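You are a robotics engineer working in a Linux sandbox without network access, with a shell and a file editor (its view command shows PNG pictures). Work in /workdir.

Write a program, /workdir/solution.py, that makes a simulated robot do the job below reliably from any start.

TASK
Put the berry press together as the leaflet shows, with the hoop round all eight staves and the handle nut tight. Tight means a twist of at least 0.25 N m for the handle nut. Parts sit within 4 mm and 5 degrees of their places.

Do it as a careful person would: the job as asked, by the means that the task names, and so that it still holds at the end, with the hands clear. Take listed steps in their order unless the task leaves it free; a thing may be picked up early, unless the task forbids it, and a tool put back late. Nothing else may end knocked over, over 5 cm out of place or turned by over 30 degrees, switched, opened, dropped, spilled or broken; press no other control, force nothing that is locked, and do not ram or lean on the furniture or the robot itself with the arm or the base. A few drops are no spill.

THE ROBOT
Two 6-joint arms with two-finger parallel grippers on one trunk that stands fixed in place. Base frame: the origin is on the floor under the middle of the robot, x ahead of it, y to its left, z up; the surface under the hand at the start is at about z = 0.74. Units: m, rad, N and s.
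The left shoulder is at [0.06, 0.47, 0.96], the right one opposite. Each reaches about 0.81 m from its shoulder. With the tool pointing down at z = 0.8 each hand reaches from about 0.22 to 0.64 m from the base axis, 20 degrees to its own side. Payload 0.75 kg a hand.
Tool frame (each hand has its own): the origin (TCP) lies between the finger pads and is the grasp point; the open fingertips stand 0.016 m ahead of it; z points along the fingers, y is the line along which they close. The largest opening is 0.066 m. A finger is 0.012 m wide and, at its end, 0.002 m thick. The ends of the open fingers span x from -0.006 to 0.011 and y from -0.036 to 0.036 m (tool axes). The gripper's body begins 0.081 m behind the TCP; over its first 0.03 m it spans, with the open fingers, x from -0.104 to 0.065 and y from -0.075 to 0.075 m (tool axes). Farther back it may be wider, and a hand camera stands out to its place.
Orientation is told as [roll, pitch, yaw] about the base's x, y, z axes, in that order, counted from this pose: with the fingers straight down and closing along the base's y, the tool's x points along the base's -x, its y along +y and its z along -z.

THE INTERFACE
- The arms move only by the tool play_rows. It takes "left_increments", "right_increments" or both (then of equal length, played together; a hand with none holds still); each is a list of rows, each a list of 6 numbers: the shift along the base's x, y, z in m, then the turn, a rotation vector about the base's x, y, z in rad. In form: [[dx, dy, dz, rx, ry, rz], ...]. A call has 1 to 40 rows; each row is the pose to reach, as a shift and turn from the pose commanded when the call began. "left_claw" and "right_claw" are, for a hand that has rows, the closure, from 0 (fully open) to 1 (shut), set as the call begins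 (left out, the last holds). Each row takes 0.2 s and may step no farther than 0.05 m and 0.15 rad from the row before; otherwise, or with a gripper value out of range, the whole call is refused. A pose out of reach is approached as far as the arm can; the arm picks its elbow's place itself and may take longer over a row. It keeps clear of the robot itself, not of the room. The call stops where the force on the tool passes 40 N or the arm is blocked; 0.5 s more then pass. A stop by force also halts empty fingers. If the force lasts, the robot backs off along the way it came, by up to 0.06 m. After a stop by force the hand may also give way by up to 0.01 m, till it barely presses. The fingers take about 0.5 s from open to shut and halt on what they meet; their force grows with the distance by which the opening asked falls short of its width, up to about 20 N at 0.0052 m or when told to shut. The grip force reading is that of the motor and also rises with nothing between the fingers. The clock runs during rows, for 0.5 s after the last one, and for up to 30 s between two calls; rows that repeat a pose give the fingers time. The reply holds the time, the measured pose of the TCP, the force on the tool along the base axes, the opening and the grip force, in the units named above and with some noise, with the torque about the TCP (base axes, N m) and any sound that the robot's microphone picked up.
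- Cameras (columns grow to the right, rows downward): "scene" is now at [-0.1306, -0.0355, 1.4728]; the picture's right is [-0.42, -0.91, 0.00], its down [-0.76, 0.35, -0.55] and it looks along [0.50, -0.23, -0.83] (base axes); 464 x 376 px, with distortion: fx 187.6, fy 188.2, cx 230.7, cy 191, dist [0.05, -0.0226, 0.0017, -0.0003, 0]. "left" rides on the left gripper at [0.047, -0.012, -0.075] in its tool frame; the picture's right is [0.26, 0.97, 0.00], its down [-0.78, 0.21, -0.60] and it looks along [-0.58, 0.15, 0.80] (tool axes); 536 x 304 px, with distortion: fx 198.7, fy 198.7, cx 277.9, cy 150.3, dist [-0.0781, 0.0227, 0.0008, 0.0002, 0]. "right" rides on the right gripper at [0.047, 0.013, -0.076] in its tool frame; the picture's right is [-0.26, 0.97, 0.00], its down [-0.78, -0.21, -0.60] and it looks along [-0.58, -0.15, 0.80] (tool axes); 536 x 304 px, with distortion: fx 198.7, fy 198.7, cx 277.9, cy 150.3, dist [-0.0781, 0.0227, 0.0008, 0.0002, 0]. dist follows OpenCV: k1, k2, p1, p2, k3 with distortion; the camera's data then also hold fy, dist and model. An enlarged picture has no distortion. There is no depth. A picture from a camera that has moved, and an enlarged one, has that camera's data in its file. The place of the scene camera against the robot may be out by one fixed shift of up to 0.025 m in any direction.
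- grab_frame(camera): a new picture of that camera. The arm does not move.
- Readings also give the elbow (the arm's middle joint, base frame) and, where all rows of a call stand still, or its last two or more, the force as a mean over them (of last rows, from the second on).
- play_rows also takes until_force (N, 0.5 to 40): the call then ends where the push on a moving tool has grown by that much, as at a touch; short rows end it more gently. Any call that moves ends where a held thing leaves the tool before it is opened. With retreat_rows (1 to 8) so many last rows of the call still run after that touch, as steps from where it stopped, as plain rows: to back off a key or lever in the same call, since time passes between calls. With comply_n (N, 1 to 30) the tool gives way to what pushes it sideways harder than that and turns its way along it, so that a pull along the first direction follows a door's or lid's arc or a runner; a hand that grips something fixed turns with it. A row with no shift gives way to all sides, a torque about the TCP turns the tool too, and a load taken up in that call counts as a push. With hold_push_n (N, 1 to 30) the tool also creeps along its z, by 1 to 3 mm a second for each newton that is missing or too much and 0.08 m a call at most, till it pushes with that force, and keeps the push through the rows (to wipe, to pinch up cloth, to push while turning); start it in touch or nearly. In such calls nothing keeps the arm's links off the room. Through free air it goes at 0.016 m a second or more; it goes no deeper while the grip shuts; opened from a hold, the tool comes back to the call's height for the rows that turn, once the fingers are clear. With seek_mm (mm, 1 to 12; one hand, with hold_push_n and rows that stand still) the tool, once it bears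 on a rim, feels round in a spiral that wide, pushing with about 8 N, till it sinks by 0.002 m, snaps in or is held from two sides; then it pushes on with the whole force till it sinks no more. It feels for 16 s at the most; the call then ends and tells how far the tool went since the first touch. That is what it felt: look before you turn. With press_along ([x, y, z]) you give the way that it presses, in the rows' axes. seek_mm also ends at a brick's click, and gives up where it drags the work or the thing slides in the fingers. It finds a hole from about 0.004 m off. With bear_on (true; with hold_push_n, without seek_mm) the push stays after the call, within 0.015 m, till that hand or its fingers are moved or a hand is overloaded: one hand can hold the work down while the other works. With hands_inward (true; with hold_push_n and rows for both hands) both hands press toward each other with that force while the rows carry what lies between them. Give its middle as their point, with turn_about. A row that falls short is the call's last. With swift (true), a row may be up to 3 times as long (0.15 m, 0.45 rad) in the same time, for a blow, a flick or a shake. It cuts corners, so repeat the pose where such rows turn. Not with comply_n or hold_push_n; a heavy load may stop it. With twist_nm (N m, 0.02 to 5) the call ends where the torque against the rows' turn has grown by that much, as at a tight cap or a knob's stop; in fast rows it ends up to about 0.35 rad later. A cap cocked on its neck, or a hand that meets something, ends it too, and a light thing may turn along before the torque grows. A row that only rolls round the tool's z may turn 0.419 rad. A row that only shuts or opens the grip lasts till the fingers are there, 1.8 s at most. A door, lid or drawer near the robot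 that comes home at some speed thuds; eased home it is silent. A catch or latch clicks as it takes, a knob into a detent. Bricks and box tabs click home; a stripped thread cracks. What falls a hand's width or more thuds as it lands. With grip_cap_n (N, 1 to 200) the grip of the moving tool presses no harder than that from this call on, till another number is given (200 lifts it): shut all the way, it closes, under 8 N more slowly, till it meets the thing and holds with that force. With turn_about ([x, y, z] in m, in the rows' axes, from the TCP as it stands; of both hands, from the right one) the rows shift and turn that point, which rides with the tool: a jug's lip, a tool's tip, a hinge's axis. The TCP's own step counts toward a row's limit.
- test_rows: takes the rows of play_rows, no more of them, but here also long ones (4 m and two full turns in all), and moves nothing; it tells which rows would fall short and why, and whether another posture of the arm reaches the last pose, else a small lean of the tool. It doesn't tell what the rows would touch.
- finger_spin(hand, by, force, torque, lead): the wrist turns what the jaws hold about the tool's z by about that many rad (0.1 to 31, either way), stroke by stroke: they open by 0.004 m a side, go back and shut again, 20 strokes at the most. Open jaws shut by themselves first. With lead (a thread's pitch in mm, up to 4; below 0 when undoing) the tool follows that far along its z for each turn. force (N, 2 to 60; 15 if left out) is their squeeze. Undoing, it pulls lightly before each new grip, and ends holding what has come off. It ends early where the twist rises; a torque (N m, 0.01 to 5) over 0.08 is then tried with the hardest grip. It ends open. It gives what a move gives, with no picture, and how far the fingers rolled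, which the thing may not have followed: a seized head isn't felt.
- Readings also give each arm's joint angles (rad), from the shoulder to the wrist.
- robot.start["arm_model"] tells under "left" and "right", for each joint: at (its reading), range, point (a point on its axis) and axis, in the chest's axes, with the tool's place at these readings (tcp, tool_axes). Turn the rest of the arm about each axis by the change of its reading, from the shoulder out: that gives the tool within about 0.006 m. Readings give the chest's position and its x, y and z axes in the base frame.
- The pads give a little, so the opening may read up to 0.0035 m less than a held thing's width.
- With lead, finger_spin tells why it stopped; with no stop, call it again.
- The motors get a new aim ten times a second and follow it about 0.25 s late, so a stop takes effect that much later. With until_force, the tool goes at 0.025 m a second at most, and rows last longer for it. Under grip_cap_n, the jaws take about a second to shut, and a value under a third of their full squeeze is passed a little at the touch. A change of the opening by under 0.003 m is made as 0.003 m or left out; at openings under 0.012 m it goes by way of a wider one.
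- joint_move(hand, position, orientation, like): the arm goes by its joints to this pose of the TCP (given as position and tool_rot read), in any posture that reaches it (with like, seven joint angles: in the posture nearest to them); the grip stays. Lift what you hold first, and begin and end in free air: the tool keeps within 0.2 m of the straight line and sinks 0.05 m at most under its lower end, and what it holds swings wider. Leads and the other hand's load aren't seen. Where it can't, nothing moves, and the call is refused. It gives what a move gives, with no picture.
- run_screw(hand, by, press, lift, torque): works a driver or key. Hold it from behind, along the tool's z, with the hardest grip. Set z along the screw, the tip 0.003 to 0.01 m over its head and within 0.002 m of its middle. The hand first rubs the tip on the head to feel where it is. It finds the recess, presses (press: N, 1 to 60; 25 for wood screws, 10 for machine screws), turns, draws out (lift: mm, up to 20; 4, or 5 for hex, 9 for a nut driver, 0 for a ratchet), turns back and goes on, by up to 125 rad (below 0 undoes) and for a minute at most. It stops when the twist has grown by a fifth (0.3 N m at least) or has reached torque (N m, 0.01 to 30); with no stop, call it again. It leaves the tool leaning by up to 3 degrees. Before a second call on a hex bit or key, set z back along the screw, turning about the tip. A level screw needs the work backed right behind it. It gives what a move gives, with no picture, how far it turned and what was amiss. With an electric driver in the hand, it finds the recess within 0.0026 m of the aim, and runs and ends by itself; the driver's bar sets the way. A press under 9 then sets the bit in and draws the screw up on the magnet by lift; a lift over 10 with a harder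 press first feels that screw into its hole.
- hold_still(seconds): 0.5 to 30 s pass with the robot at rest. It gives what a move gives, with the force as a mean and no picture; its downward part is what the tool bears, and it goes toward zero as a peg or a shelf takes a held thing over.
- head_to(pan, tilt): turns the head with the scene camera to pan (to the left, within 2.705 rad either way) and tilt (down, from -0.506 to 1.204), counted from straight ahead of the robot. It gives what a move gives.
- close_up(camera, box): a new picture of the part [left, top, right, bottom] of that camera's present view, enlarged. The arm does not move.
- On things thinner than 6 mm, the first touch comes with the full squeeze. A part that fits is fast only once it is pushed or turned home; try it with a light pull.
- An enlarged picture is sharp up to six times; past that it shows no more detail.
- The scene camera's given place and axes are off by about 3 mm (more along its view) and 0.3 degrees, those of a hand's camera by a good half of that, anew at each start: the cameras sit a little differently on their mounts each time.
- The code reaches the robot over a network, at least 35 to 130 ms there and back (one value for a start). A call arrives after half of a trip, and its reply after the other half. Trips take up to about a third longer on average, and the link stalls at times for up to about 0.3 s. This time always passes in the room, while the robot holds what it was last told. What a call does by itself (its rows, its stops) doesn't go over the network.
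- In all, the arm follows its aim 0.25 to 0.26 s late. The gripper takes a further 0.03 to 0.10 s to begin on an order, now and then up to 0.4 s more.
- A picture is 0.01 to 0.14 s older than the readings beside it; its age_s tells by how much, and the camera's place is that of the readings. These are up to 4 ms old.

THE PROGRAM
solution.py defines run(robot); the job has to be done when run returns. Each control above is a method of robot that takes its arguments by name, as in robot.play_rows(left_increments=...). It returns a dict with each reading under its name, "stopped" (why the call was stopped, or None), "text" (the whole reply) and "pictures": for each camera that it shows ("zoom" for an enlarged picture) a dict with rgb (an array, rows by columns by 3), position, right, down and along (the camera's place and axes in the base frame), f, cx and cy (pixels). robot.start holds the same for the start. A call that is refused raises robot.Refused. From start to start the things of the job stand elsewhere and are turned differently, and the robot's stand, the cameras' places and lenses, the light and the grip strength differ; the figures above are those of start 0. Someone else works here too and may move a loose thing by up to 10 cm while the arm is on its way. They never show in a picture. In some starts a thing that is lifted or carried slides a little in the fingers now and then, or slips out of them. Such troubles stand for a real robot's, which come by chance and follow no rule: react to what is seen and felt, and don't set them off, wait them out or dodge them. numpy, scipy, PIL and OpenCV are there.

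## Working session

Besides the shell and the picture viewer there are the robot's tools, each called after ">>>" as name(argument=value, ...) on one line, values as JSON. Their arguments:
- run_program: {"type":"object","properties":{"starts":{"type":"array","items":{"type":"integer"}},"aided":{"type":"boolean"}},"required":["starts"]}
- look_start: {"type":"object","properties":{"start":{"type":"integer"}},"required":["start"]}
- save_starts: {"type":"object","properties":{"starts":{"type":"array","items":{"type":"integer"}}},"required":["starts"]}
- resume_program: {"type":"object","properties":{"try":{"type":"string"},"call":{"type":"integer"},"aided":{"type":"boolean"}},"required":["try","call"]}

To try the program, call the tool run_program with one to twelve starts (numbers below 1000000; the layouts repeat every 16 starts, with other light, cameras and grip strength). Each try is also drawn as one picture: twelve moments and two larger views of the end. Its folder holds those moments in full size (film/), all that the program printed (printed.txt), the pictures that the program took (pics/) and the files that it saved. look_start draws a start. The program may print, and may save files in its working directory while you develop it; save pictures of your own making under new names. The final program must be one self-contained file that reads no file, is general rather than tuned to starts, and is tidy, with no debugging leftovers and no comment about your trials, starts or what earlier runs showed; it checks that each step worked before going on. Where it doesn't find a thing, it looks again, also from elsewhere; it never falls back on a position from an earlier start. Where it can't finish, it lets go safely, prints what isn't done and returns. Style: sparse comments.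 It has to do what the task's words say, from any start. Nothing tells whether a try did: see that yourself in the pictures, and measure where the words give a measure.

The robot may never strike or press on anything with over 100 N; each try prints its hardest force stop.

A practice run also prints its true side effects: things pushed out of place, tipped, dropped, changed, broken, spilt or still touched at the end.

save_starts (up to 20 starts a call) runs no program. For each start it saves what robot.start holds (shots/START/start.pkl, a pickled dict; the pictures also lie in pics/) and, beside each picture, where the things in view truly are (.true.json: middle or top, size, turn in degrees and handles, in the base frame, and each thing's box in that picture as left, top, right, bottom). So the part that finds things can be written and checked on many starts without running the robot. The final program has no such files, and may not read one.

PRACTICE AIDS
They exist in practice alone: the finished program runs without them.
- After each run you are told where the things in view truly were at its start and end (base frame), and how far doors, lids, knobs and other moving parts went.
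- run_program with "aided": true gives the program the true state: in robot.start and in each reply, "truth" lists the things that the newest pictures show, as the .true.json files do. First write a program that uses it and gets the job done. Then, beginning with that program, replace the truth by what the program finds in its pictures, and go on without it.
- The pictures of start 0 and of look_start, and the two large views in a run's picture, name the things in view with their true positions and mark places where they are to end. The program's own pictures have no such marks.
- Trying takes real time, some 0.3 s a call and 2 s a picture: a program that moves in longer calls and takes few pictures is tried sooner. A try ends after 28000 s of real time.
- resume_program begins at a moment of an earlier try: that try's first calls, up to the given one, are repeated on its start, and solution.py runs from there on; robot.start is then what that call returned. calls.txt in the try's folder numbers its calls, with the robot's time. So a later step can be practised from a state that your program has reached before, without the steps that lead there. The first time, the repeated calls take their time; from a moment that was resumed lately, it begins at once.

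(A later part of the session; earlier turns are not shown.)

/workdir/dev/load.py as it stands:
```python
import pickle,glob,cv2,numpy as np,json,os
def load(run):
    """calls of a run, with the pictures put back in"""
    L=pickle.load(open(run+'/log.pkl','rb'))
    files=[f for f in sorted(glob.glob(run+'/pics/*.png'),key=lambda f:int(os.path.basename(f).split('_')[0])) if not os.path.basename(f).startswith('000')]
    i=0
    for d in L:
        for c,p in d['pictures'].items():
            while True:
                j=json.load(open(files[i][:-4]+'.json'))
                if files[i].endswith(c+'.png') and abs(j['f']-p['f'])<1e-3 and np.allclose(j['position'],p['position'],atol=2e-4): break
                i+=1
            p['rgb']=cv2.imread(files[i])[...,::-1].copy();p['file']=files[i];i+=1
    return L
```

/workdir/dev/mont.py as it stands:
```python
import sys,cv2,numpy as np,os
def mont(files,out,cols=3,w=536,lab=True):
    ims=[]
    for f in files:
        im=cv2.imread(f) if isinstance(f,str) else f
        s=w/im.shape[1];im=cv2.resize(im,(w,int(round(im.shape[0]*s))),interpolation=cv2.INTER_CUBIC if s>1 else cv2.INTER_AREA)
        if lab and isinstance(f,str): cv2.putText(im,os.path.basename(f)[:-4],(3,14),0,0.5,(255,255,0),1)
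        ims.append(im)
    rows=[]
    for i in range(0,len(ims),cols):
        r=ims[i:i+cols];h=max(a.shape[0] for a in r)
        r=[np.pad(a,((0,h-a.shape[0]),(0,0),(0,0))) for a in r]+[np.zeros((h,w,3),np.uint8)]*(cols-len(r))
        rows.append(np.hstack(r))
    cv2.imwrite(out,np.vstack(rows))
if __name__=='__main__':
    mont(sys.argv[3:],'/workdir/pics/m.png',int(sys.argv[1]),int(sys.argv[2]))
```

```bash
cd /workdir && ls && cat src/a_geom.py
```

```text
dev
pics
runs
shots
solution.py
src
start0
tab.py
"""Assembles the berry press: looks, picks, carries and fits each part in the leaflet's order."""
import itertools

import cv2
import numpy as np
from scipy import ndimage
from scipy.optimize import least_squares
from scipy.spatial import ConvexHull
from scipy.spatial.transform import Rotation

MM, DEG = 1e-3, np.pi / 180
TABLE = 0.74
X, Y, Z = np.eye(3)


class Trouble(Exception):
    """A step did not work as planned."""


# ---------------------------------------------------------------- poses

def norm(v):
    return np.linalg.norm(v, axis=-1)


def unit(v):
    return v / (norm(v)[..., None] + 1e-12)


def dot(a, b):
    return (a * b).sum(-1)


def wrap(a, period=2 * np.pi):
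    return (a + period / 2) % period - period / 2


def rot(vector):
    return Rotation.from_rotvec(vector).as_matrix()


def rotvec(R):
    return Rotation.from_matrix(R[..., :3, :3]).as_rotvec()


def pose(p=(0, 0, 0), R=None):
    p, R = np.asarray(p, float), np.eye(3) if R is None else R
    T = np.zeros(np.broadcast_shapes(p.shape[:-1], R.shape[:-2]) + (4, 4))
    T[..., :3, :3], T[..., :3, 3], T[..., 3, 3] = R, p, 1
    return T


def spin(axis, angle):
    return pose(R=rot(np.multiply.outer(angle, axis)))


def inv(T):
    return np.linalg.inv(T)


def apply(T, points):
    return points @ np.swapaxes(T[..., :3, :3], -1, -2) + T[..., None, :3, 3]


def nudged(T, x):
    """T shifted by x[:3] and turned about its origin by x[3:], in the outer axes."""
    return pose(T[..., :3, 3] + x[..., :3], rot(x[..., 3:]) @ T[..., :3, :3])


def offset(T, ref):
    """The inverse of nudged."""
    return np.concatenate([T[..., :3, 3] - ref[..., :3, 3], rotvec(T @ inv(ref))], -1)


def raised(T, height):
    return pose(Z * height) @ T


def heading(T):
    return np.arctan2(T[..., 1, 0], T[..., 0, 0])


# ---------------------------------------------------------------- shapes (sizes in mm)

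def slab(x0, x1, y0, y1, z0, z1):
    return np.array(list(itertools.product((x0, x1), (y0, y1), (z0, z1))), float)


def box(x, y, z0, z1):
    return slab(-x, x, -y, y, z0, z1)


def circle(r, z, n=None):
    n = n or 8 * int(2.5 + r / 12)
    a = (np.arange(n) + 0.5) * 2 * np.pi / n
    return np.c_[r * np.cos(a), r * np.sin(a), np.full(n, z)]


def drum(r, z0, z1):
    return np.r_[circle(r, z0), circle(r, z1)]


def ball(r, centre):
    return np.vstack([circle(r * np.cos(a), r * np.sin(a), 16) for a in np.linspace(-1.4, 1.4, 9)]) + centre


def around(points, n):
    return [apply(spin(Z, k * 2 * np.pi / n), points) for k in range(n)]


class Shape:
    """A union of convex pieces, with points sampled along its edges and bores."""

    def __init__(self, pieces, bores=(), step=3 * MM):
        self.pieces = [p * MM for p in pieces]
        self.planes, rows = [], []
        for corners in self.pieces:
            hull = ConvexHull(corners)
            faces = hull.equations
            self.planes.append(np.unique(faces.round(7), axis=0))
            for i, k in np.argwhere(hull.neighbors > np.arange(len(faces))[:, None]):
                n1, n2 = faces[i, :3], faces[hull.neighbors[i, k], :3]
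                if n1 @ n2 < 0.9999:
                    a, b = corners[np.delete(hull.simplices[i], k)]
                    n = max(1, round(norm(b - a) / step))
                    rows += [np.r_[a + (b - a) * (m + 0.5) / n, unit(b - a), n1, n2] for m in range(n)]
        for r, z, side in bores:
            for p in circle(r * MM, z * MM, max(20, int(6.3 * r * MM / step))):
                inward = -unit(p * [1, 1, 0])
                rows.append(np.r_[p, np.cross(Z, inward), side * Z, unit(inward - 3 * side * Z)])
        rows = np.array(rows)
        rows = rows[self.distance(rows[:, :3]) > -0.2 * MM]
        self.points, self.tangents, self.n1, self.n2 = np.split(rows, 4, axis=1)
        corners = np.vstack(self.pieces)
        self.corners = corners[ConvexHull(corners).vertices]
        self.centre = (corners.min(0) + corners.max(0)) / 2
        self.radius = norm(corners - self.centre).max()

    def distance(self, points):
        """Signed distance, a little short near corners."""
        return np.min([(points @ f[:, :3].T + f[:, 3]).max(-1) for f in self.planes], axis=0)

    def hides(self, eye, points, grow=0.0):
        """Which of the lines from the eye to the points pass through the shape."""
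        hit = np.zeros(len(points), bool)
        for f in self.planes:
            a, b = f[:, :3] @ eye + f[:, 3] - grow, (points - eye) @ f[:, :3].T
            t = -a / np.where(np.abs(b) < 1e-12, 1e-12, b)
            hit |= np.where(b < 0, t, 0).max(1).clip(0) < np.where(b >= 0, t, 1).min(1).clip(None, 1)
        return hit

    def edges(self, eye):
        """Visible edge points, their outward directions, and which lie on the outline or border a face."""
        ray = unit(eye - self.points)
        d1, d2 = dot(self.n1, ray), dot(self.n2, ray)
        smooth = dot(self.n1, self.n2) > 0.9
        keep = np.where(smooth, d1 * d2 < 0, np.maximum(d1, d2) > 0.03)
        keep[keep] = ~self.hides(eye, self.points[keep], -0.15 * MM)
        points, ray, n1, n2 = self.points[keep], ray[keep], self.n1[keep], self.n2[keep]
        first = (d1[keep] > 0) & ((d2[keep] <= 0) | (n1[:, 2] >= n2[:, 2]))
        face, other = np.where(first[:, None], n1, n2), np.where(first[:, None], n2, n1)
        out = unit(np.cross(self.tangents[keep], ray))
        out *= np.sign(dot(out, other - face * dot(face, other)[:, None]) + 1e-9)[:, None]
        mean = n1 + n2
        out = np.where(smooth[keep, None], unit(mean - ray * dot(mean, ray)[:, None]), out)
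        outline = ~self.hides(eye, points + out * 1.5 * MM - ray * 0.3)
        return points, out, outline, face


def stave_shape(body=83.5, foot=2, lean=1.5, half=3, wide=16.8, top=1.5, taper=4, wide_top=16.4):
    return Shape([np.r_[box(6, 18.5, foot, body), box(6 - lean, 18.5 - lean, 0, 0)],
                  np.r_[box(half, wide, body - 1, 100 - taper), box(top, wide_top, 100, 100)]])


def turned_shape(r, height, hub=None, plate=None, bore=8.4):
    pieces = [drum(r, 0, plate), drum(hub, plate - 1, height)] if hub else [drum(r, 0, height)]
    return Shape(pieces, [(bore, height, 1), (bore, 0, -1)], step=(2 + r / 40) * MM)


def hoop_shape(inner=62, outer=68, lug=6, reach=95.5, low=1, high=15):
    t = np.tan(np.pi / 8)
    side = np.array([(r, s * r * t, z) for r in (inner, outer) for s in (-1, 1) for z in (0, 16)])
    return Shape(around(side, 8) + around(slab(outer - 1, reach, -lug, lug, low, high), 2), step=5 * MM)


def nut_shape(hub=17.5, arm=5, knob=7.9, at=39, level=14.3, bore=8.1):
    bar = drum(arm, -at, at)[:, [2, 0, 1]] + Z * level
    return Shape([drum(hub, 0, 24), bar, ball(knob, (at, 0, level)), ball(knob, (-at, 0, level))],
                 [(bore, 24, 1), (bore, 0, -1)], step=2.5 * MM)


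def base_shape():
    return Shape([drum(97.1, 33.1, 52.4), slab(-117, -90, -15.3, 15.3, 29, 38.7)]
                 + around(slab(47.5, 68.4, -22, 22, 50, 57.8), 8) + around(slab(60, 112, -14.2, 14.2, 0, 5), 3),
                 [(91.7, 52.4, 1)], step=6 * MM)


def finger_shape(side):
    wrist = slab(-22.5, 22, 6, 25.5, -42.5, -42.5)
    heel = np.r_[slab(-22.5, 27.8, 6, 26.6, -45.8, -57.8)]
    pieces = [np.r_[slab(-2, 9, 0, 2.1, 16, 16), wrist], np.r_[wrist, heel], slab(-22, 21, 6, 26.6, -57.8, -81)]
    return Shape([p * [1, side, 1] for p in pieces], step=6 * MM)


class Kind:
    """A sort of thing: its shape, colour, and the ways it can rest on the table (turn, period of yaw)."""

    def __init__(self, name, shape, colour=None, count=0, rests=()):
        self.name, self.shape, self.colour, self.count = name, shape, colour, count
        self.rests = []
        for turn, period in rests:
            R = rot(turn)
            low = (shape.corners @ R.T)[:, 2].min()
            self.rests.append((pose(-(R @ shape.centre) * [1, 1, 0] - Z * low, R), period))


class Thing:
    def __init__(self, kind, T, rest=0, score=0.0):
        self.kind, self.T, self.rest, self.score, self.shown = kind, T, rest, score, 1.0

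    @property
    def centre(self):
        return self.T[:3, :3] @ self.kind.shape.centre + self.T[:3, 3]

    def distance(self, points):
        return self.kind.shape.distance(apply(inv(self.T), points))


UP, ON_SIDE, OVER = 0 * X, Y * np.pi / 2, X * np.pi
STAVE = Kind("stave", stave_shape(), "wood", 8, [(UP, np.pi), (ON_SIDE, 2 * np.pi), (X * np.pi / 2, 2 * np.pi)])
SLEEVE = Kind("sleeve", turned_shape(17, 70), "wood", 1, [(UP, 0), (ON_SIDE, np.pi)])
DISC = Kind("pressing disc", turned_shape(48, 28, 22, 11.5), "wood", 1, [(UP, 0), (OVER, 0)])
SPACER = Kind("spacer", turned_shape(27, 18), "walnut", 2, [(UP, 0)])
HEAD = Kind("thrust head", turned_shape(28, 16, 18, 8.5), "red", 1, [(UP, 0), (OVER, 0)])
RING = Kind("brass ring", turned_shape(16, 8), "brass", 1, [(UP, 0)])
HOOP = Kind("hoop", hoop_shape(), "iron", 1, [(UP, np.pi)])
NUT = Kind("handle nut", nut_shape(), "iron", 1, [(UP, np.pi)])
PARTS = (STAVE, SLEEVE, DISC, SPACER, HEAD, RING, HOOP, NUT)
RACK = Kind("rack", Shape([box(63, 99.3, 0, 28.7), box(66, 113.4, 0, 4.4)], step=8 * MM), "green", 1, [(UP, np.pi)])
PEG = Kind("peg", Shape([drum(13.5, 0, 5.5), drum(6, 4, 12.5)]), "green", 1, [(UP, 0)])
BASE = Kind("base", base_shape(), "red")
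SCREW = Kind("screw", Shape([np.r_[drum(8, 50, 203), circle(5, 211, 16)]], step=6 * MM))
FINGERS = [Kind("finger", finger_shape(side), "iron") for side in (1, -1)]
```

```bash
cd /workdir && cat src/b_see.py src/c_find.py
```

```text
# ---------------------------------------------------------------- seeing

def ramp(v, low, high):
    return np.clip((v - low) / (high - low), 0, 1)


# Memberships from brightness l and log(R/G), log(G/B), each counted from the table's own.
COLOURS = {
    "wood": lambda l, a, b: ramp(b + 0.3 * (l - 0.55).clip(0) * (b > 0), 0.06, 0.13) * ramp(a, 0.48, 0.38),
    "walnut": lambda l, a, b: ramp(a, 0.1, 0.17) * ramp(a, 0.5, 0.4) * ramp(b, -0.03, 0.03) * ramp(b, 0.24, 0.18) * ramp(l, 0.45, 0.2),
    "brass": lambda l, a, b: ramp(b - 0.6 * a - 0.12 * l.clip(-1, 0.4), 0.13, 0.22),
    "red": lambda l, a, b: ramp(a, 0.25, 0.42) * ramp(b, 0.12, 0.04),
    "iron": lambda l, a, b: ramp(-a - b, 0.11, 0.2) * ramp(l, 0.45, 0.15) * ramp(b - a, 0.09, 0.04),
    "green": lambda l, a, b: ramp(b - a, 0.03, 0.08) * ramp(a, -0.1, -0.16),
    "white": lambda l, a, b: ramp(l, 0.25, 0.4) * ramp(a + b, -0.1, -0.16),
    "table": lambda l, a, b: ramp(np.hypot(a, b), 0.16, 0.1) * ramp(l, 0.65, 0.5),
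}


class View:
    """An undistorted picture, the pose it was taken from and the things known to be in the way."""

    def __init__(self, rgb, T, f, centre, blockers=(), tint=None):
        self.T, self.f, self.centre, self.blockers = T, f, np.array(centre, float), list(blockers)
        self.size = np.array(rgb.shape[1::-1])
        self.rgb = cv2.GaussianBlur(rgb.astype(np.float32), (0, 0), 0.7) + 6
        soft = np.array(cv2.split(cv2.GaussianBlur(self.rgb - 6, (0, 0), 0.9)))
        r, g, b = np.log(soft + 4) + 0.55 * (soft / 255) ** 5  # undoes the camera's flattening of highlights
        self.features = np.array([(r + g + b) / 3, r - g, g - b])
        self.tint = self.table_tint(tint)
        self.features -= self.tint[:, None, None]
        self.maps = {}

    @property
    def eye(self):
        return self.T[:3, 3]

    def table_tint(self, known):
        grid = np.stack(np.meshgrid(*(np.arange(2, n, 5) for n in self.size)), -1).reshape(-1, 2)
        spots = self.on_plane(grid, TABLE)
        grid = grid[(np.abs(spots[:, :2] - [0.48, -0.22]) < [0.26, 0.62]).all(1) & (self.mask(self.blockers)[grid[:, 1], grid[:, 0]] == 0)]
        found = self.features[:, grid[:, 1], grid[:, 0]].T
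        tint = np.array([4.5, 0.16, 0.22]) if known is None else known
        for width in (0.2, 0.14, 0.1, 0.07) if known is None else (0.08, 0.06):
            near = norm(found[:, 1:] - tint[1:]) < width
            if near.sum() > 150:
                tint = np.median(found[near], axis=0)
        return tint.astype(np.float32)

    def colour(self, name):
        if name not in self.maps:
            self.maps[name] = COLOURS[name](*self.features).astype(np.float32)
        return self.maps[name]

    def project(self, points):
        local = (points - self.eye) @ self.T[:3, :3]
        return local[..., :2] / local[..., 2:].clip(0.003) * self.f + self.centre

    def on_plane(self, pixels, z):
        rays = np.c_[(pixels - self.centre) / self.f, np.ones(len(pixels))] @ self.T[:3, :3].T
        return self.eye + rays * ((z - self.eye[2]) / rays[:, 2:].clip(None, -1e-3))

    def scale(self, points):
        return self.f / ((points - self.eye) @ self.T[:3, 2]).clip(0.003)

    def holds(self, pixels, margin=3):
        return ((pixels > margin) & (pixels < self.size - 1 - margin)).all(-1)

    def at(self, image, pixels, outside=0):
        u = np.rint(pixels.clip(0, self.size - 1)).astype(int)
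        return np.where(self.holds(pixels, 0), image[u[..., 1], u[..., 0]], outside)

    def mask(self, things, grow=0):
        mask = np.zeros(self.size[::-1], np.uint8)
        for thing in things:
            for piece in thing.kind.shape.pieces:
                u = self.project(apply(thing.T, piece)).clip(-8000, 8000)
                cv2.fillConvexPoly(mask, cv2.convexHull((u * 8).astype(np.int32)), 1, shift=3)
        return cv2.dilate(mask, np.ones((2 * grow + 1,) * 2, np.uint8))

    def unhidden(self, points, others, grow=1.5 * MM):
        free = self.holds(self.project(points))
        for other in others:
            rays, to = unit(points - self.eye), other.centre - self.eye
            test = free & (norm(np.cross(rays, to)) < other.kind.shape.radius + grow)
            if test.any():
                back = inv(other.T)
                ends = apply(back, points[test] - rays[test] * 2 * grow)
                free[test] = ~other.kind.shape.hides(apply(back, self.eye)[0], ends, grow)
        return free


def match_edges(view, thing, reach, others):
    """For each visible model edge point, the likeliest picture edge along its normal."""
    R = thing.T[:3, :3]
    points, out, outline, face = thing.kind.shape.edges(apply(inv(thing.T), view.eye)[0])
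    points, out, top = apply(thing.T, points), out @ R.T, face @ R[2] > 0.7
    keep = view.unhidden(points, others + view.blockers)
    if keep.sum() < 4:
        return None
    points, out, outline, top = points[keep], out[keep], outline[keep], top[keep]
    u, scale = view.project(points), view.scale(points)
    normal = unit(view.project(points + out * 1e-4) - u)
    sigma = (reach * scale).clip(1.2)
    step = np.clip(np.median(sigma) / 7, 0.5, 3)
    span, side = max(1, round(1.1 / step)), max(1, round(2.6 / step))
    n = int(2.3 * min(sigma.max(), 2 * np.median(sigma)) / step) + side + span
    s = np.arange(-n, n + 1) * step
    line = (u[:, None] + normal[:, None] * s[:, None]).astype(np.float32)

    def across(image, k):
        values = cv2.remap(image, line, None, cv2.INTER_LINEAR, borderMode=cv2.BORDER_REPLICATE)
        return np.roll(values, k, 1), np.roll(values, -k, 1)

    inner, outer = across(view.rgb, span)
    change = 2 * (outer - inner) / (outer + inner)
    light = change.mean(2)
    strength = np.sqrt(light ** 2 + 6 * ((change - light[..., None]) ** 2).sum(2))
    before, after = np.roll(strength, 1, 1), np.roll(strength, -1, 1)
    peak = (strength > before) & (strength >= after) & (np.abs(s) < (n - side - 0.5) * step)
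    fitting = np.where(top[:, None], np.where(light < 0, 0.9, 0.2), 0.6)
    if thing.kind.colour:
        inner, outer = across(view.colour(thing.kind.colour), side)
        fitting = np.where(outline[:, None], 0.12 + 0.88 * inner * (1 - 0.6 * outer), fitting)
    merit = peak * ramp(strength, 0.03, 0.3) * fitting
    best = (merit * np.exp(-0.5 * (s / sigma[:, None]) ** 2)).argmax(1)
    pick = np.arange(len(u)), best
    curve = (before + after - 2 * strength)[pick].clip(None, -1e-6)
    shift = s[best] + step * (0.5 * (before - after)[pick] / curve).clip(-0.5, 0.5)
    plane = unit(np.cross(np.c_[u + normal * shift[:, None] - view.centre, np.full(len(u), view.f)],
                          np.c_[-normal[:, 1], normal[:, 0], 0 * shift])) @ view.T[:3, :3].T
    noise = np.hypot(0.25 * MM, 0.5 / scale)
    return points, plane, dot(plane, view.eye - points), merit[pick], noise, outline


def prior(shift, turn):
    """Information matrix for spreads given in mm and degrees."""
    return np.diag(np.r_[np.broadcast_to(shift, 3) * MM, np.broadcast_to(turn, 3) * DEG] ** -2.0)


class Fit:
    """Moves things as one body, about a pivot, until their edges meet those in the views."""

    def __init__(self, views, things, belief, reaches, pivot=None, others=(), start=None):
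        self.pivot = things[0].centre if pivot is None else pivot
        self.x = np.zeros(6) if start is None else start
        self.info, self.support, self.seen = np.zeros((6, 6)), 0.0, 0
        for reach in np.array(reaches) * MM:
            moved = [Thing(t.kind, self.motion @ t.T) for t in things]
            found = [match_edges(view, t, reach, [m for m in moved if m is not t] + list(others)) for view in views for t in moved]
            found = [f for f in found if f]
            if not found:
                return
            points, plane, gap, merit, noise, outline = (np.concatenate(c) for c in zip(*found))
            J = np.c_[plane, np.cross(points - self.pivot - self.x[:3], plane)]
            tolerance, dx = np.hypot(reach / 2.5, noise), np.zeros(6)
            for _ in range(4):
                weight = merit / (1 + ((gap - J @ dx) / tolerance) ** 2) / tolerance ** 2 / 4
                self.info = (J.T * weight) @ J
                dx = np.linalg.solve(self.info + belief, J.T @ (weight * gap) - belief @ self.x)
            self.x = self.x + dx
        good = ramp(merit, 0.1, 0.4) * ramp(np.abs(gap - J @ dx) / noise, 3.2, 1.6)
        share = np.where(outline, 1, 0.4)
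        self.support, self.seen = good @ share / share.sum(), len(good)

    @property
    def motion(self):
        return pose(self.pivot + self.x[:3], rot(self.x[3:])) @ pose(-self.pivot)


ZONE = np.array([[0.18, -0.98], [0.84, 0.6]])
ON_TABLE = prior([8, 8, 1.5], [0.3, 0.3, 15])


def in_zone(points):
    return ((points[..., :2] > ZONE[0]) & (points[..., :2] < ZONE[1])).all(-1)


def mosaic(pictures):
    """Joins enlarged pictures from one place into a single one: rgb, focal length, centre."""
    f = max(p["f"] for p in pictures)
    frames = np.array([(np.array([[0, 0], p["rgb"].shape[1::-1]]) - [p["cx"], p["cy"]]) * f / p["f"] for p in pictures])
    centre = -frames[:, 0].min(0)
    rgb = np.zeros((*(frames[:, 1].max(0) + centre).astype(int)[::-1], 3), np.uint8)
    for p, frame in zip(pictures, frames):
        move = np.c_[np.eye(2) * f / p["f"], frame[0] + centre]
        tile = cv2.warpAffine(np.ascontiguousarray(p["rgb"]), move, rgb.shape[1::-1], flags=cv2.INTER_CUBIC)
        shown = cv2.erode(tile.max(2), np.ones((7, 7))) > 0
        both = shown & (rgb[..., 1] > 30)
        gain = np.median(rgb[both, 1] / (tile[both, 1] + 0.1)) if both.any() else 1
        rgb[shown] = (tile[shown] * gain).clip(0, 255)
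    return rgb, f, centre


def blobs(view, found, least, height=0.02):
    """Pixel lists of the patches that are at least so large (m2), largest first."""
    n, labels, stats, middles = cv2.connectedComponentsWithStats(found.astype(np.uint8))
    spots = view.on_plane(middles, TABLE + height)
    area = stats[:, 4] / view.scale(spots) ** 2
    order = [k for k in np.argsort(-area) if k and area[k] > least and in_zone(spots[k])]
    return [cv2.findNonZero((labels == k).astype(np.uint8)).reshape(-1, 2) for k in order]


def settle(view, thing, others, reaches=(3, 2, 1.3, 0.8), belief=ON_TABLE):
    """Refits a thing that rests on the table and scores how well the picture bears it out."""
    fit = Fit([view], [thing], belief, reaches, others=others)
    T, rest = fit.motion @ thing.T, thing.kind.rests[thing.rest][0]
    new = Thing(thing.kind, T, thing.rest)
    points, out, outline, _ = thing.kind.shape.edges(apply(inv(T), view.eye)[0])
    inside = apply(T, (points - out * 2.2 * MM)[outline])
    shown = view.unhidden(apply(T, points[outline]), others + view.blockers)
    if shown.sum() >= 8:
        new.score = fit.support * view.at(view.colour(thing.kind.colour), view.project(inside[shown])).mean() ** 0.5
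    new.shown = shown.mean()
    new.T = pose(np.r_[new.centre[:2], TABLE], rot(Z * heading(T @ inv(rest)))) @ rest
    return new


def guesses(view, kind, pixels, unknown):
    """Resting poses of a kind that would cover a patch of its colour."""
    colour = view.colour(kind.colour)
    inner, outer = np.where(unknown, 0.6, colour), np.where(unknown, 0.3, colour)
    hull = np.zeros(colour.shape, np.uint8)
    cv2.fillConvexPoly(hull, cv2.convexHull(pixels), 1)
    cell = 3 * MM if kind.shape.radius < 0.1 else 5 * MM
    pixels = cv2.findNonZero(hull).reshape(-1, 2)
    pixels = pixels[::max(1, len(pixels) // 20000)]
    for index, (rest, period) in enumerate(kind.rests):
        spots = view.on_plane(pixels, TABLE + apply(rest, kind.shape.centre)[0, 2])[:, :2]
        spots = np.unique(np.rint(spots[in_zone(spots)] / cell) @ [1, 1j])
        if not 0 < len(spots) < 20000:
            continue
        spots = np.c_[spots.real * cell, spots.imag * cell, np.full(len(spots), TABLE)]
        middle, ranked = spots.mean(0), []
        for yaw in np.arange(0, period or 0.1, (7.5 if kind.shape.radius > 0.08 else 15) * DEG):
            T = spin(Z, yaw) @ rest
            points, out, outline, _ = kind.shape.edges(apply(inv(T), view.eye - middle)[0])
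            pick = np.flatnonzero(outline)[::max(1, outline.sum() // 36)]
            points, out = apply(T, points[pick]), out[pick] @ T[:3, :3].T

            def cover(image, where, depth, stride=1):
                return view.at(image, view.project(where[:, None] + (points - out * depth * MM)[::stride]), 0.45).mean(1)

            near = spots[np.argsort(-cover(inner, spots, 3, 4) + 0.4 * cover(outer, spots, -4, 4))[:40]]
            score = (cover(inner, near, 1.5) + cover(inner, near, 4.5)) / 2 - 0.5 * cover(outer, near, -2.5)
            ranked.append(Thing(kind, pose(near[score.argmax()]) @ T, index, score.max()))
        ranked.sort(key=lambda t: -t.score)
        chosen = []
        for t in ranked:
            if len(chosen) < 3 and t.score > max(0.45, ranked[0].score - 0.12):
                if all(norm(offset(t.T, c.T) * [1, 1, 1, 0.03, 0.03, 0.03]) > 0.013 for c in chosen):
                    chosen.append(t)
        yield from chosen


def overlap(a, b):
    if norm(a.centre - b.centre) > a.kind.shape.radius + b.kind.shape.radius:
        return False
    return min(b.distance(apply(a.T, a.kind.shape.points)).min(), a.distance(apply(b.T, b.kind.shape.points)).min()) < -4 * MM


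def discover(view, kinds, known):
    """Explains the coloured patches that the known things leave over."""
    found = []
    for name in dict.fromkeys(k.colour for k in kinds):
        spent = np.zeros(view.size[::-1], bool)
        solid = cv2.morphologyEx((view.colour(name) > 0.5).astype(np.uint8), cv2.MORPH_OPEN, np.ones((3, 3))) > 0
        for _ in range(24):
            others = known + found
            unknown = view.mask(others + view.blockers, 2) > 0
            patches = blobs(view, solid & ~unknown & ~spent, 2.2e-4)
            if not patches:
                break
            fresh = solid & ~unknown
            best, merit = None, 0
            for kind in (k for k in kinds if k.colour == name):
                for guess in guesses(view, kind, patches[0], unknown):
                    thing = settle(view, guess, others)
                    if thing.score > max(0.45, merit - 0.25) and thing.shown > 0.25 and not any(overlap(thing, o) for o in others):
                        mask = view.mask([thing]) > 0
                        new = (mask & fresh).sum() / max(1, mask.sum())
                        if new > 0.2 and thing.score + 0.25 * new > merit:
                            best, merit = thing, thing.score + 0.25 * new
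            if best:
                found.append(best)
            else:
                spent[patches[0][:, 1], patches[0][:, 0]] = True
    return [settle(view, t, [o for o in known + found if o is not t], (2, 1.3, 0.8)) for t in found]


def press_at(T):
    return [Thing(BASE, T), Thing(SCREW, T)]


def find_base(view):
    """The base's pose as this view has it, height and tilt included."""
    for pixels in blobs(view, cv2.morphologyEx((view.colour("red") > 0.5).astype(np.uint8), cv2.MORPH_OPEN, np.ones((3, 3))), 8e-3, 0.05):
        spots = view.on_plane(cv2.convexHull(pixels).reshape(-1, 2), TABLE + 0.043)[:, :2]
        moments = cv2.moments((spots / MM).astype(np.float32))
        tries = []
        for yaw in np.arange(0, 360, 20) * DEG:
            T = pose([moments["m10"] / moments["m00"] * MM, moments["m01"] / moments["m00"] * MM, TABLE], rot(Z * yaw))
            fit = Fit([view], press_at(T), prior([20, 20, 10], [0.3, 0.3, 15]), (9, 6, 4, 2.5, 1.5, 1, 0.7))
            tries.append((fit.seen * (fit.support - 0.3), fit.support, fit.motion @ T))
        _, support, T = max(tries, key=lambda t: t[0])
        if support > 0.4:
            return T


def find_leaflet(view, base):
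    """The space that the leaflet's stand may take up: all that its white hides of the table."""
    grid = np.mgrid[0.3:0.86:0.004, base[1, 3] - 0.5:base[1, 3] + 0.45:0.004].transpose(1, 2, 0)
    white = view.at(view.colour("white") * (view.mask(press_at(base), 3) == 0), view.project(np.dstack([grid, np.full(grid.shape[:2], TABLE)])))
    white = ndimage.binary_opening(ndimage.binary_closing(white > 0.5, np.ones((3, 3))), np.ones((3, 3)))
    labels, n = ndimage.label(white)
    sizes = np.bincount(labels.ravel())[1:]
    if n and sizes.max() > 150:
        flat = grid[labels == sizes.argmax() + 1]
        flat = flat[ConvexHull(flat).vertices] / MM
        prism = np.vstack([np.c_[flat, np.full(len(flat), z)] for z in (0, 300)])
        return Thing(Kind("leaflet", Shape([prism], step=0.05)), pose(Z * TABLE))
```

```bash
cd /workdir && cat dev/lib.py dev/xlib.py dev/t_survey.py; ls runs dev
```

```text
import sys,glob,pickle,time;sys.path[:0]=['/workdir/dev']
for _f in sorted(glob.glob('/workdir/src/[a-y]_*.py')): exec(compile(open(_f).read(),_f,'exec'),globals())
from load import load
from mont import mont
np.set_printoptions(precision=2,suppress=True,linewidth=200)
KN={'basket stave':STAVE,'screw sleeve':SLEEVE,'oak pressing disc':DISC,'spacer block':SPACER,'thrust head':HEAD,'brass ring':RING,'iron hoop':HOOP,'handle nut':NUT}
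def runs(): return [glob.glob('/workdir/runs/00[56]_start%d'%s)[0] for s in range(16)]
def campose(p): return pose(p['position'],np.array([p['right'],p['down'],p['along']]).T)
def mkview(p,T=None,**k): return View(p['rgb'],campose(p) if T is None else T,p['f'],(p['cx'],p['cy']),**k)
def draw(view,things,k=2,crop=None,others=(),text=None):
    im=cv2.resize((np.clip((view.rgb-6)*130/np.exp(view.tint[0])*.9,0,255)).astype(np.uint8)[...,::-1],None,fx=k,fy=k,interpolation=cv2.INTER_CUBIC);A=[]
    for t in things:
        P,o,ol,_=t.kind.shape.edges(apply(inv(t.T),view.eye)[0]);P=apply(t.T,P);v=view.unhidden(P,[x for x in things if x is not t]+list(others)+view.blockers)
        U=(view.project(P[v])+.5)*k-.5;A.append(U)
        for u,l in zip(U,ol[v]): cv2.circle(im,tuple(int(a) for a in np.round(u*16)),14,(0,255,0) if l else (255,120,0),-1,shift=4)
        if text and len(U): cv2.putText(im,text(t),tuple(int(a) for a in U.mean(0)),0,.5,(255,255,255),1)
    if crop:
        U=np.vstack(A)
        if len(U):
            c=((U.min(0)+U.max(0))/2).astype(int);h=int(np.ptp(U,axis=0).max()/2+crop);im=np.pad(im,((h,h),(h,h),(0,0)));im=im[c[1]:c[1]+2*h,c[0]:c[0]+2*h]
    return im
def sceneview(s):
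    L=load(runs()[s]);P=[d['pictures']['zoom'] for d in L[4:17]];rgb,f,c=mosaic(P);v=View(rgb,campose(P[0]),f,c);B=find_base(v)
    B0=pose([B[0,3],B[1,3],TABLE],rot(Z*heading(B)));v.T=B0@inv(B)@v.T;return v,B0,L
def top(v,c,half,z,res=.4):
    g=np.stack(np.meshgrid(np.arange(-half,half,res),np.arange(-half,half,res)),-1)*MM;P=np.dstack([c[0]-g[...,1],c[1]-g[...,0],np.full(g.shape[:2],z)])
    return np.clip(cv2.remap(v.rgb,v.project(P).astype(np.float32),None,cv2.INTER_CUBIC)*150/np.exp(v.tint[0]),0,255).astype(np.uint8)[...,::-1].copy()
import numpy as np, pickle, time, cv2
from scipy.spatial.transform import Rotation as Ro
R0=np.diag([-1.,1,-1])
def rpy2R(a): return Ro.from_euler('xyz',a).as_matrix()@R0
def R2rpy(R): return Ro.from_matrix(R@R0).as_euler('xyz')
def rv(R): return Ro.from_matrix(R).as_rotvec()
def ex(v): return Ro.from_rotvec(v).as_matrix()
def project(p,X):
    X=np.atleast_2d(X)-p['position']
    x,y,z=X@p['right'],X@p['down'],X@p['along']
    x,y=x/z,y/z
    if 'dist' in p:
        k1,k2,p1,p2,k3=p['dist'];r2=x*x+y*y;g=1+k1*r2+k2*r2*r2+k3*r2**3
        x,y=x*g+2*p1*x*y+p2*(r2+2*x*x),y*g+p1*(r2+2*y*y)+2*p2*x*y
    return np.c_[p['f']*x+p['cx'],p.get('fy',p['f'])*y+p['cy']]
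class X:
    def __init__(s,robot):
        s.r=robot;s.last=robot.start;s.log=[]
        s.cmd={h:(np.array(s.last[h+'_position']),rpy2R(s.last[h+'_tool_rot'])) for h in('left','right')}
    def call(s,name,tag=None,**k):
        t=time.time()
        r=getattr(s.r,name)(**k)
        if 'clock' in r: s.last=r
        d={a:b for a,b in r.items() if a!='pictures'}
        d['pictures']={c:{a:b for a,b in p.items() if a!='rgb'} for c,p in r.get('pictures',{}).items()}
        d.update(name=name,tag=tag,args=k,real=time.time()-t,cmd=dict(s.cmd))
        s.log.append(d)
        return r
    def pose(s,h): return np.array(s.last[h+'_position']),rpy2R(s.last[h+'_tool_rot'])
    def go(s,h,p,R,v=0.04,w=0.14,hold=0,**k):
        p0,Rc=s.cmd[h];d=np.array(p)-p0;a=rv(R@Rc.T)
        n=int(max(1,np.ceil(np.linalg.norm(d)/v),np.ceil(np.linalg.norm(a)/w)))
        rows=[list(np.r_[d,a]*(i+1)/n) for i in range(n)]
        rows+=[rows[-1]]*hold
        s.cmd[h]=(np.array(p,float),R)
        if 'claw' in k: k[h+'_claw']=k.pop('claw')
        r=s.call('play_rows',**{h+'_increments':[[float(x) for x in q] for q in rows]},**k)
        pm,Rm=s.pose(h)
        if getattr(s,'verbose',0): print(h,'to',np.round(p,3),np.round(R2rpy(R),2),'err mm',np.round((pm-p)*1e3,1),'deg',np.round(np.degrees(rv(Rm@R.T)),1),'F',r[h+'_contact_force'],r['stopped'],'t',r['clock'],'real %.1f'%s.log[-1]['real'])
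        return r
    def save(s): pickle.dump(s.log,open('log.pkl','wb'))
    def zoom(s,cam,full,P,half,tag=None):
        u=project(full,P)[0];H,W=full['rgb'].shape[:2]
        hx=half;hy=half*H/W
        u=np.clip(u,[hx,hy],[W-hx,H-hy])
        return s.call('close_up',tag=tag,camera=cam,box=[float(x) for x in(u[0]-hx,u[1]-hy,u[0]+hx,u[1]+hy)])
CAMP={'left':np.array([0.047,-0.012,-0.075]),'right':np.array([0.047,0.013,-0.076])}
CAMA={'left':np.array([-0.58,0.15,0.80]),'right':np.array([-0.58,-0.15,0.80])}
def lookpose(h,T,dist,rpy):
    R=rpy2R(rpy);return np.array(T)-R@(CAMP[h]+dist*CAMA[h]),R
def Rz(a): c,s=np.cos(a),np.sin(a);return np.array([[c,-s,0],[s,c,0],[0,0,1.]])
def Ry(a): c,s=np.cos(a),np.sin(a);return np.array([[c,0,s],[0,1.,0],[-s,0,c]])
def Rx(a): c,s=np.cos(a),np.sin(a);return np.array([[1.,0,0],[0,c,-s],[0,s,c]])
SH={'left':np.array([0.06,0.47,0.96]),'right':np.array([0.06,-0.47,0.96])}
LO=np.array([-3.054,-1.815,0.035,-3.054,-1.833,-3.054]);HI=np.array([3.054,1.222,3.107,3.054,2.199,3.054])
def qread(r,h):
    q=np.array(r[h+'_joint angles'])[[0,1,3,4,5,6]]
    return q*([-1,1,1,-1,1,-1] if h=='left' else 1)
def fk(h,q):
    R=Rz(q[0])@Ry(q[1]);e=SH[h]+R@[0.06,0,0.3];R=R@Ry(q[2]);w=e+R@[0,0,0.3]
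    R=R@Rz(q[3])@Ry(q[4])@Rz(q[5]);return w+0.2*R[:,2],R
def ik(h,p,R):
    w=p-0.2*R[:,2]-SH[h];q1=np.arctan2(w[1],w[0]);r=np.hypot(w[0],w[1]);d=np.hypot(r,w[2])
    a=np.hypot(0.06,0.3);b=0.3
    c=(a*a+d*d-b*b)/(2*a*d)
    if abs(c)>1: return None
    up=np.arctan2(r,w[2])-np.arccos(c);q2=up-np.arctan2(0.06,0.3)
    fo=np.arctan2(r-a*np.sin(up),w[2]-a*np.cos(up));q3=fo-q2
    M=(Rz(q1)@Ry(fo)).T@R
    return np.array([q1,q2,q3,np.arctan2(M[1,2],M[0,2]),np.arccos(np.clip(M[2,2],-1,1)),np.arctan2(M[2,1],-M[2,0])])
def okq(q,m=0.1): return q is not None and (q>LO+m).all() and (q<HI-m).all() and q[2]>0.45 and q[4]>0.3 and abs(q[3])<1.7
def pathok(h,a,b):
    prev=None
    for t in np.linspace(0,1,15):
        q=ik(h,a[0]+(b[0]-a[0])*t,ex(rv(b[1]@a[1].T)*t)@a[1])
        if not okq(q,0.05) or (prev is not None and np.abs(q-prev).max()>1): return False
        prev=q
    return True
from lib import *
from multiprocessing import Pool
cv2.setNumThreads(1)
OUT,CAM=pickle.load(open('col.pkl','rb'))
def one(s):
    L=load(runs()[s]);P=[d['pictures']['zoom'] for d in L[4:17]];t0=time.time()
    rgb,f,c=mosaic(P);v=View(rgb,campose(P[0]),f,c);B=find_base(v)
    B0=pose([B[0,3],B[1,3],TABLE],rot(Z*heading(B)));v.T=B0@inv(B)@v.T;t1=time.time()
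    lf=find_leaflet(v,B0);known=press_at(B0)+([lf] if lf else [])
    F=discover(v,(RACK,PEG)+PARTS,known);t2=time.time()
    TR=L[3]['truth'];E=[];msg=''
    sh=np.median([min((t.centre-tr['centre'] for t in F),key=norm) for tr in TR],0);used=[]
    for tr in TR:
        c=[t for t in F if t.kind is KN[tr['name']] and norm(t.centre-sh-tr['centre'])<.012]
        if not c: msg+=' MISS %s %s'%(tr['name'],tr['centre']);continue
        t=c[0];used.append(t);E.append((norm(t.centre-sh-tr['centre'])*1e3,abs(wrap(heading(t.T)/DEG-tr['yaw'],180)) if t.kind.rests[0][1] and t.rest==0 else 0,t.score))
    for t in F:
        if t not in used: msg+=' | %s %s r%d y%.0f %.2f'%(t.kind.name,t.centre[:2],t.rest,heading(t.T)/DEG,t.score)
    E=np.array(E);cv2.imwrite('/workdir/pics/sv%d.png'%s,draw(v,F+known,1,text=lambda t:'%s %.2f'%(t.kind.name,t.score)))
    pickle.dump((B0,lf.kind.shape.pieces[0] if lf else None,[(t.kind.name,t.T,t.rest) for t in F]),open('/workdir/dev/world%d.pkl'%s,'wb'))
    return '%d t %.0f %.0f B %s dz %.1f yaw %.1f maxerr %s minscore %.2f leaf %s'%(s,t1-t0,t2-t1,B[:2,3],(B[2,3]-TABLE)*1e3,heading(B)/DEG,E[:,:2].max(0),E[:,2].min(),lf and lf.kind.shape.corners.min(0)[:2])+msg
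if __name__=='__main__':
    for m in Pool(2).imap(one,[int(a) for a in sys.argv[1:]] or range(16)): print(m,flush=True)
dev:
an1.py
an2.py
an3.py
an4.py
an5.py
an6.py
bundle.pkl
col.pkl
col.py
col2.py
dims.py
dims2.py
e1.py
e2.py
e3.py
e4.py
e5.py
fing.py
geo_base.py
geo_base2.py
lib.py
load.py
mont.py
t1.py
t2.py
t_survey.py
world0.pkl
world1.pkl
world10.pkl
world11.pkl
world12.pkl
world13.pkl
world14.pkl
world15.pkl
world2.pkl
world3.pkl
world4.pkl
world5.pkl
world6.pkl
world7.pkl
world8.pkl
world9.pkl
xlib.py

runs:
002_start1
003_start2
004_start2
005_start0
005_start1
005_start2
005_start3
005_start4
005_start5
005_start6
005_start7
006_start10
006_start11
006_start12
006_start13
006_start14
006_start15
006_start8
006_start9
007_start4
007_start8
008_start8
009_start8
```

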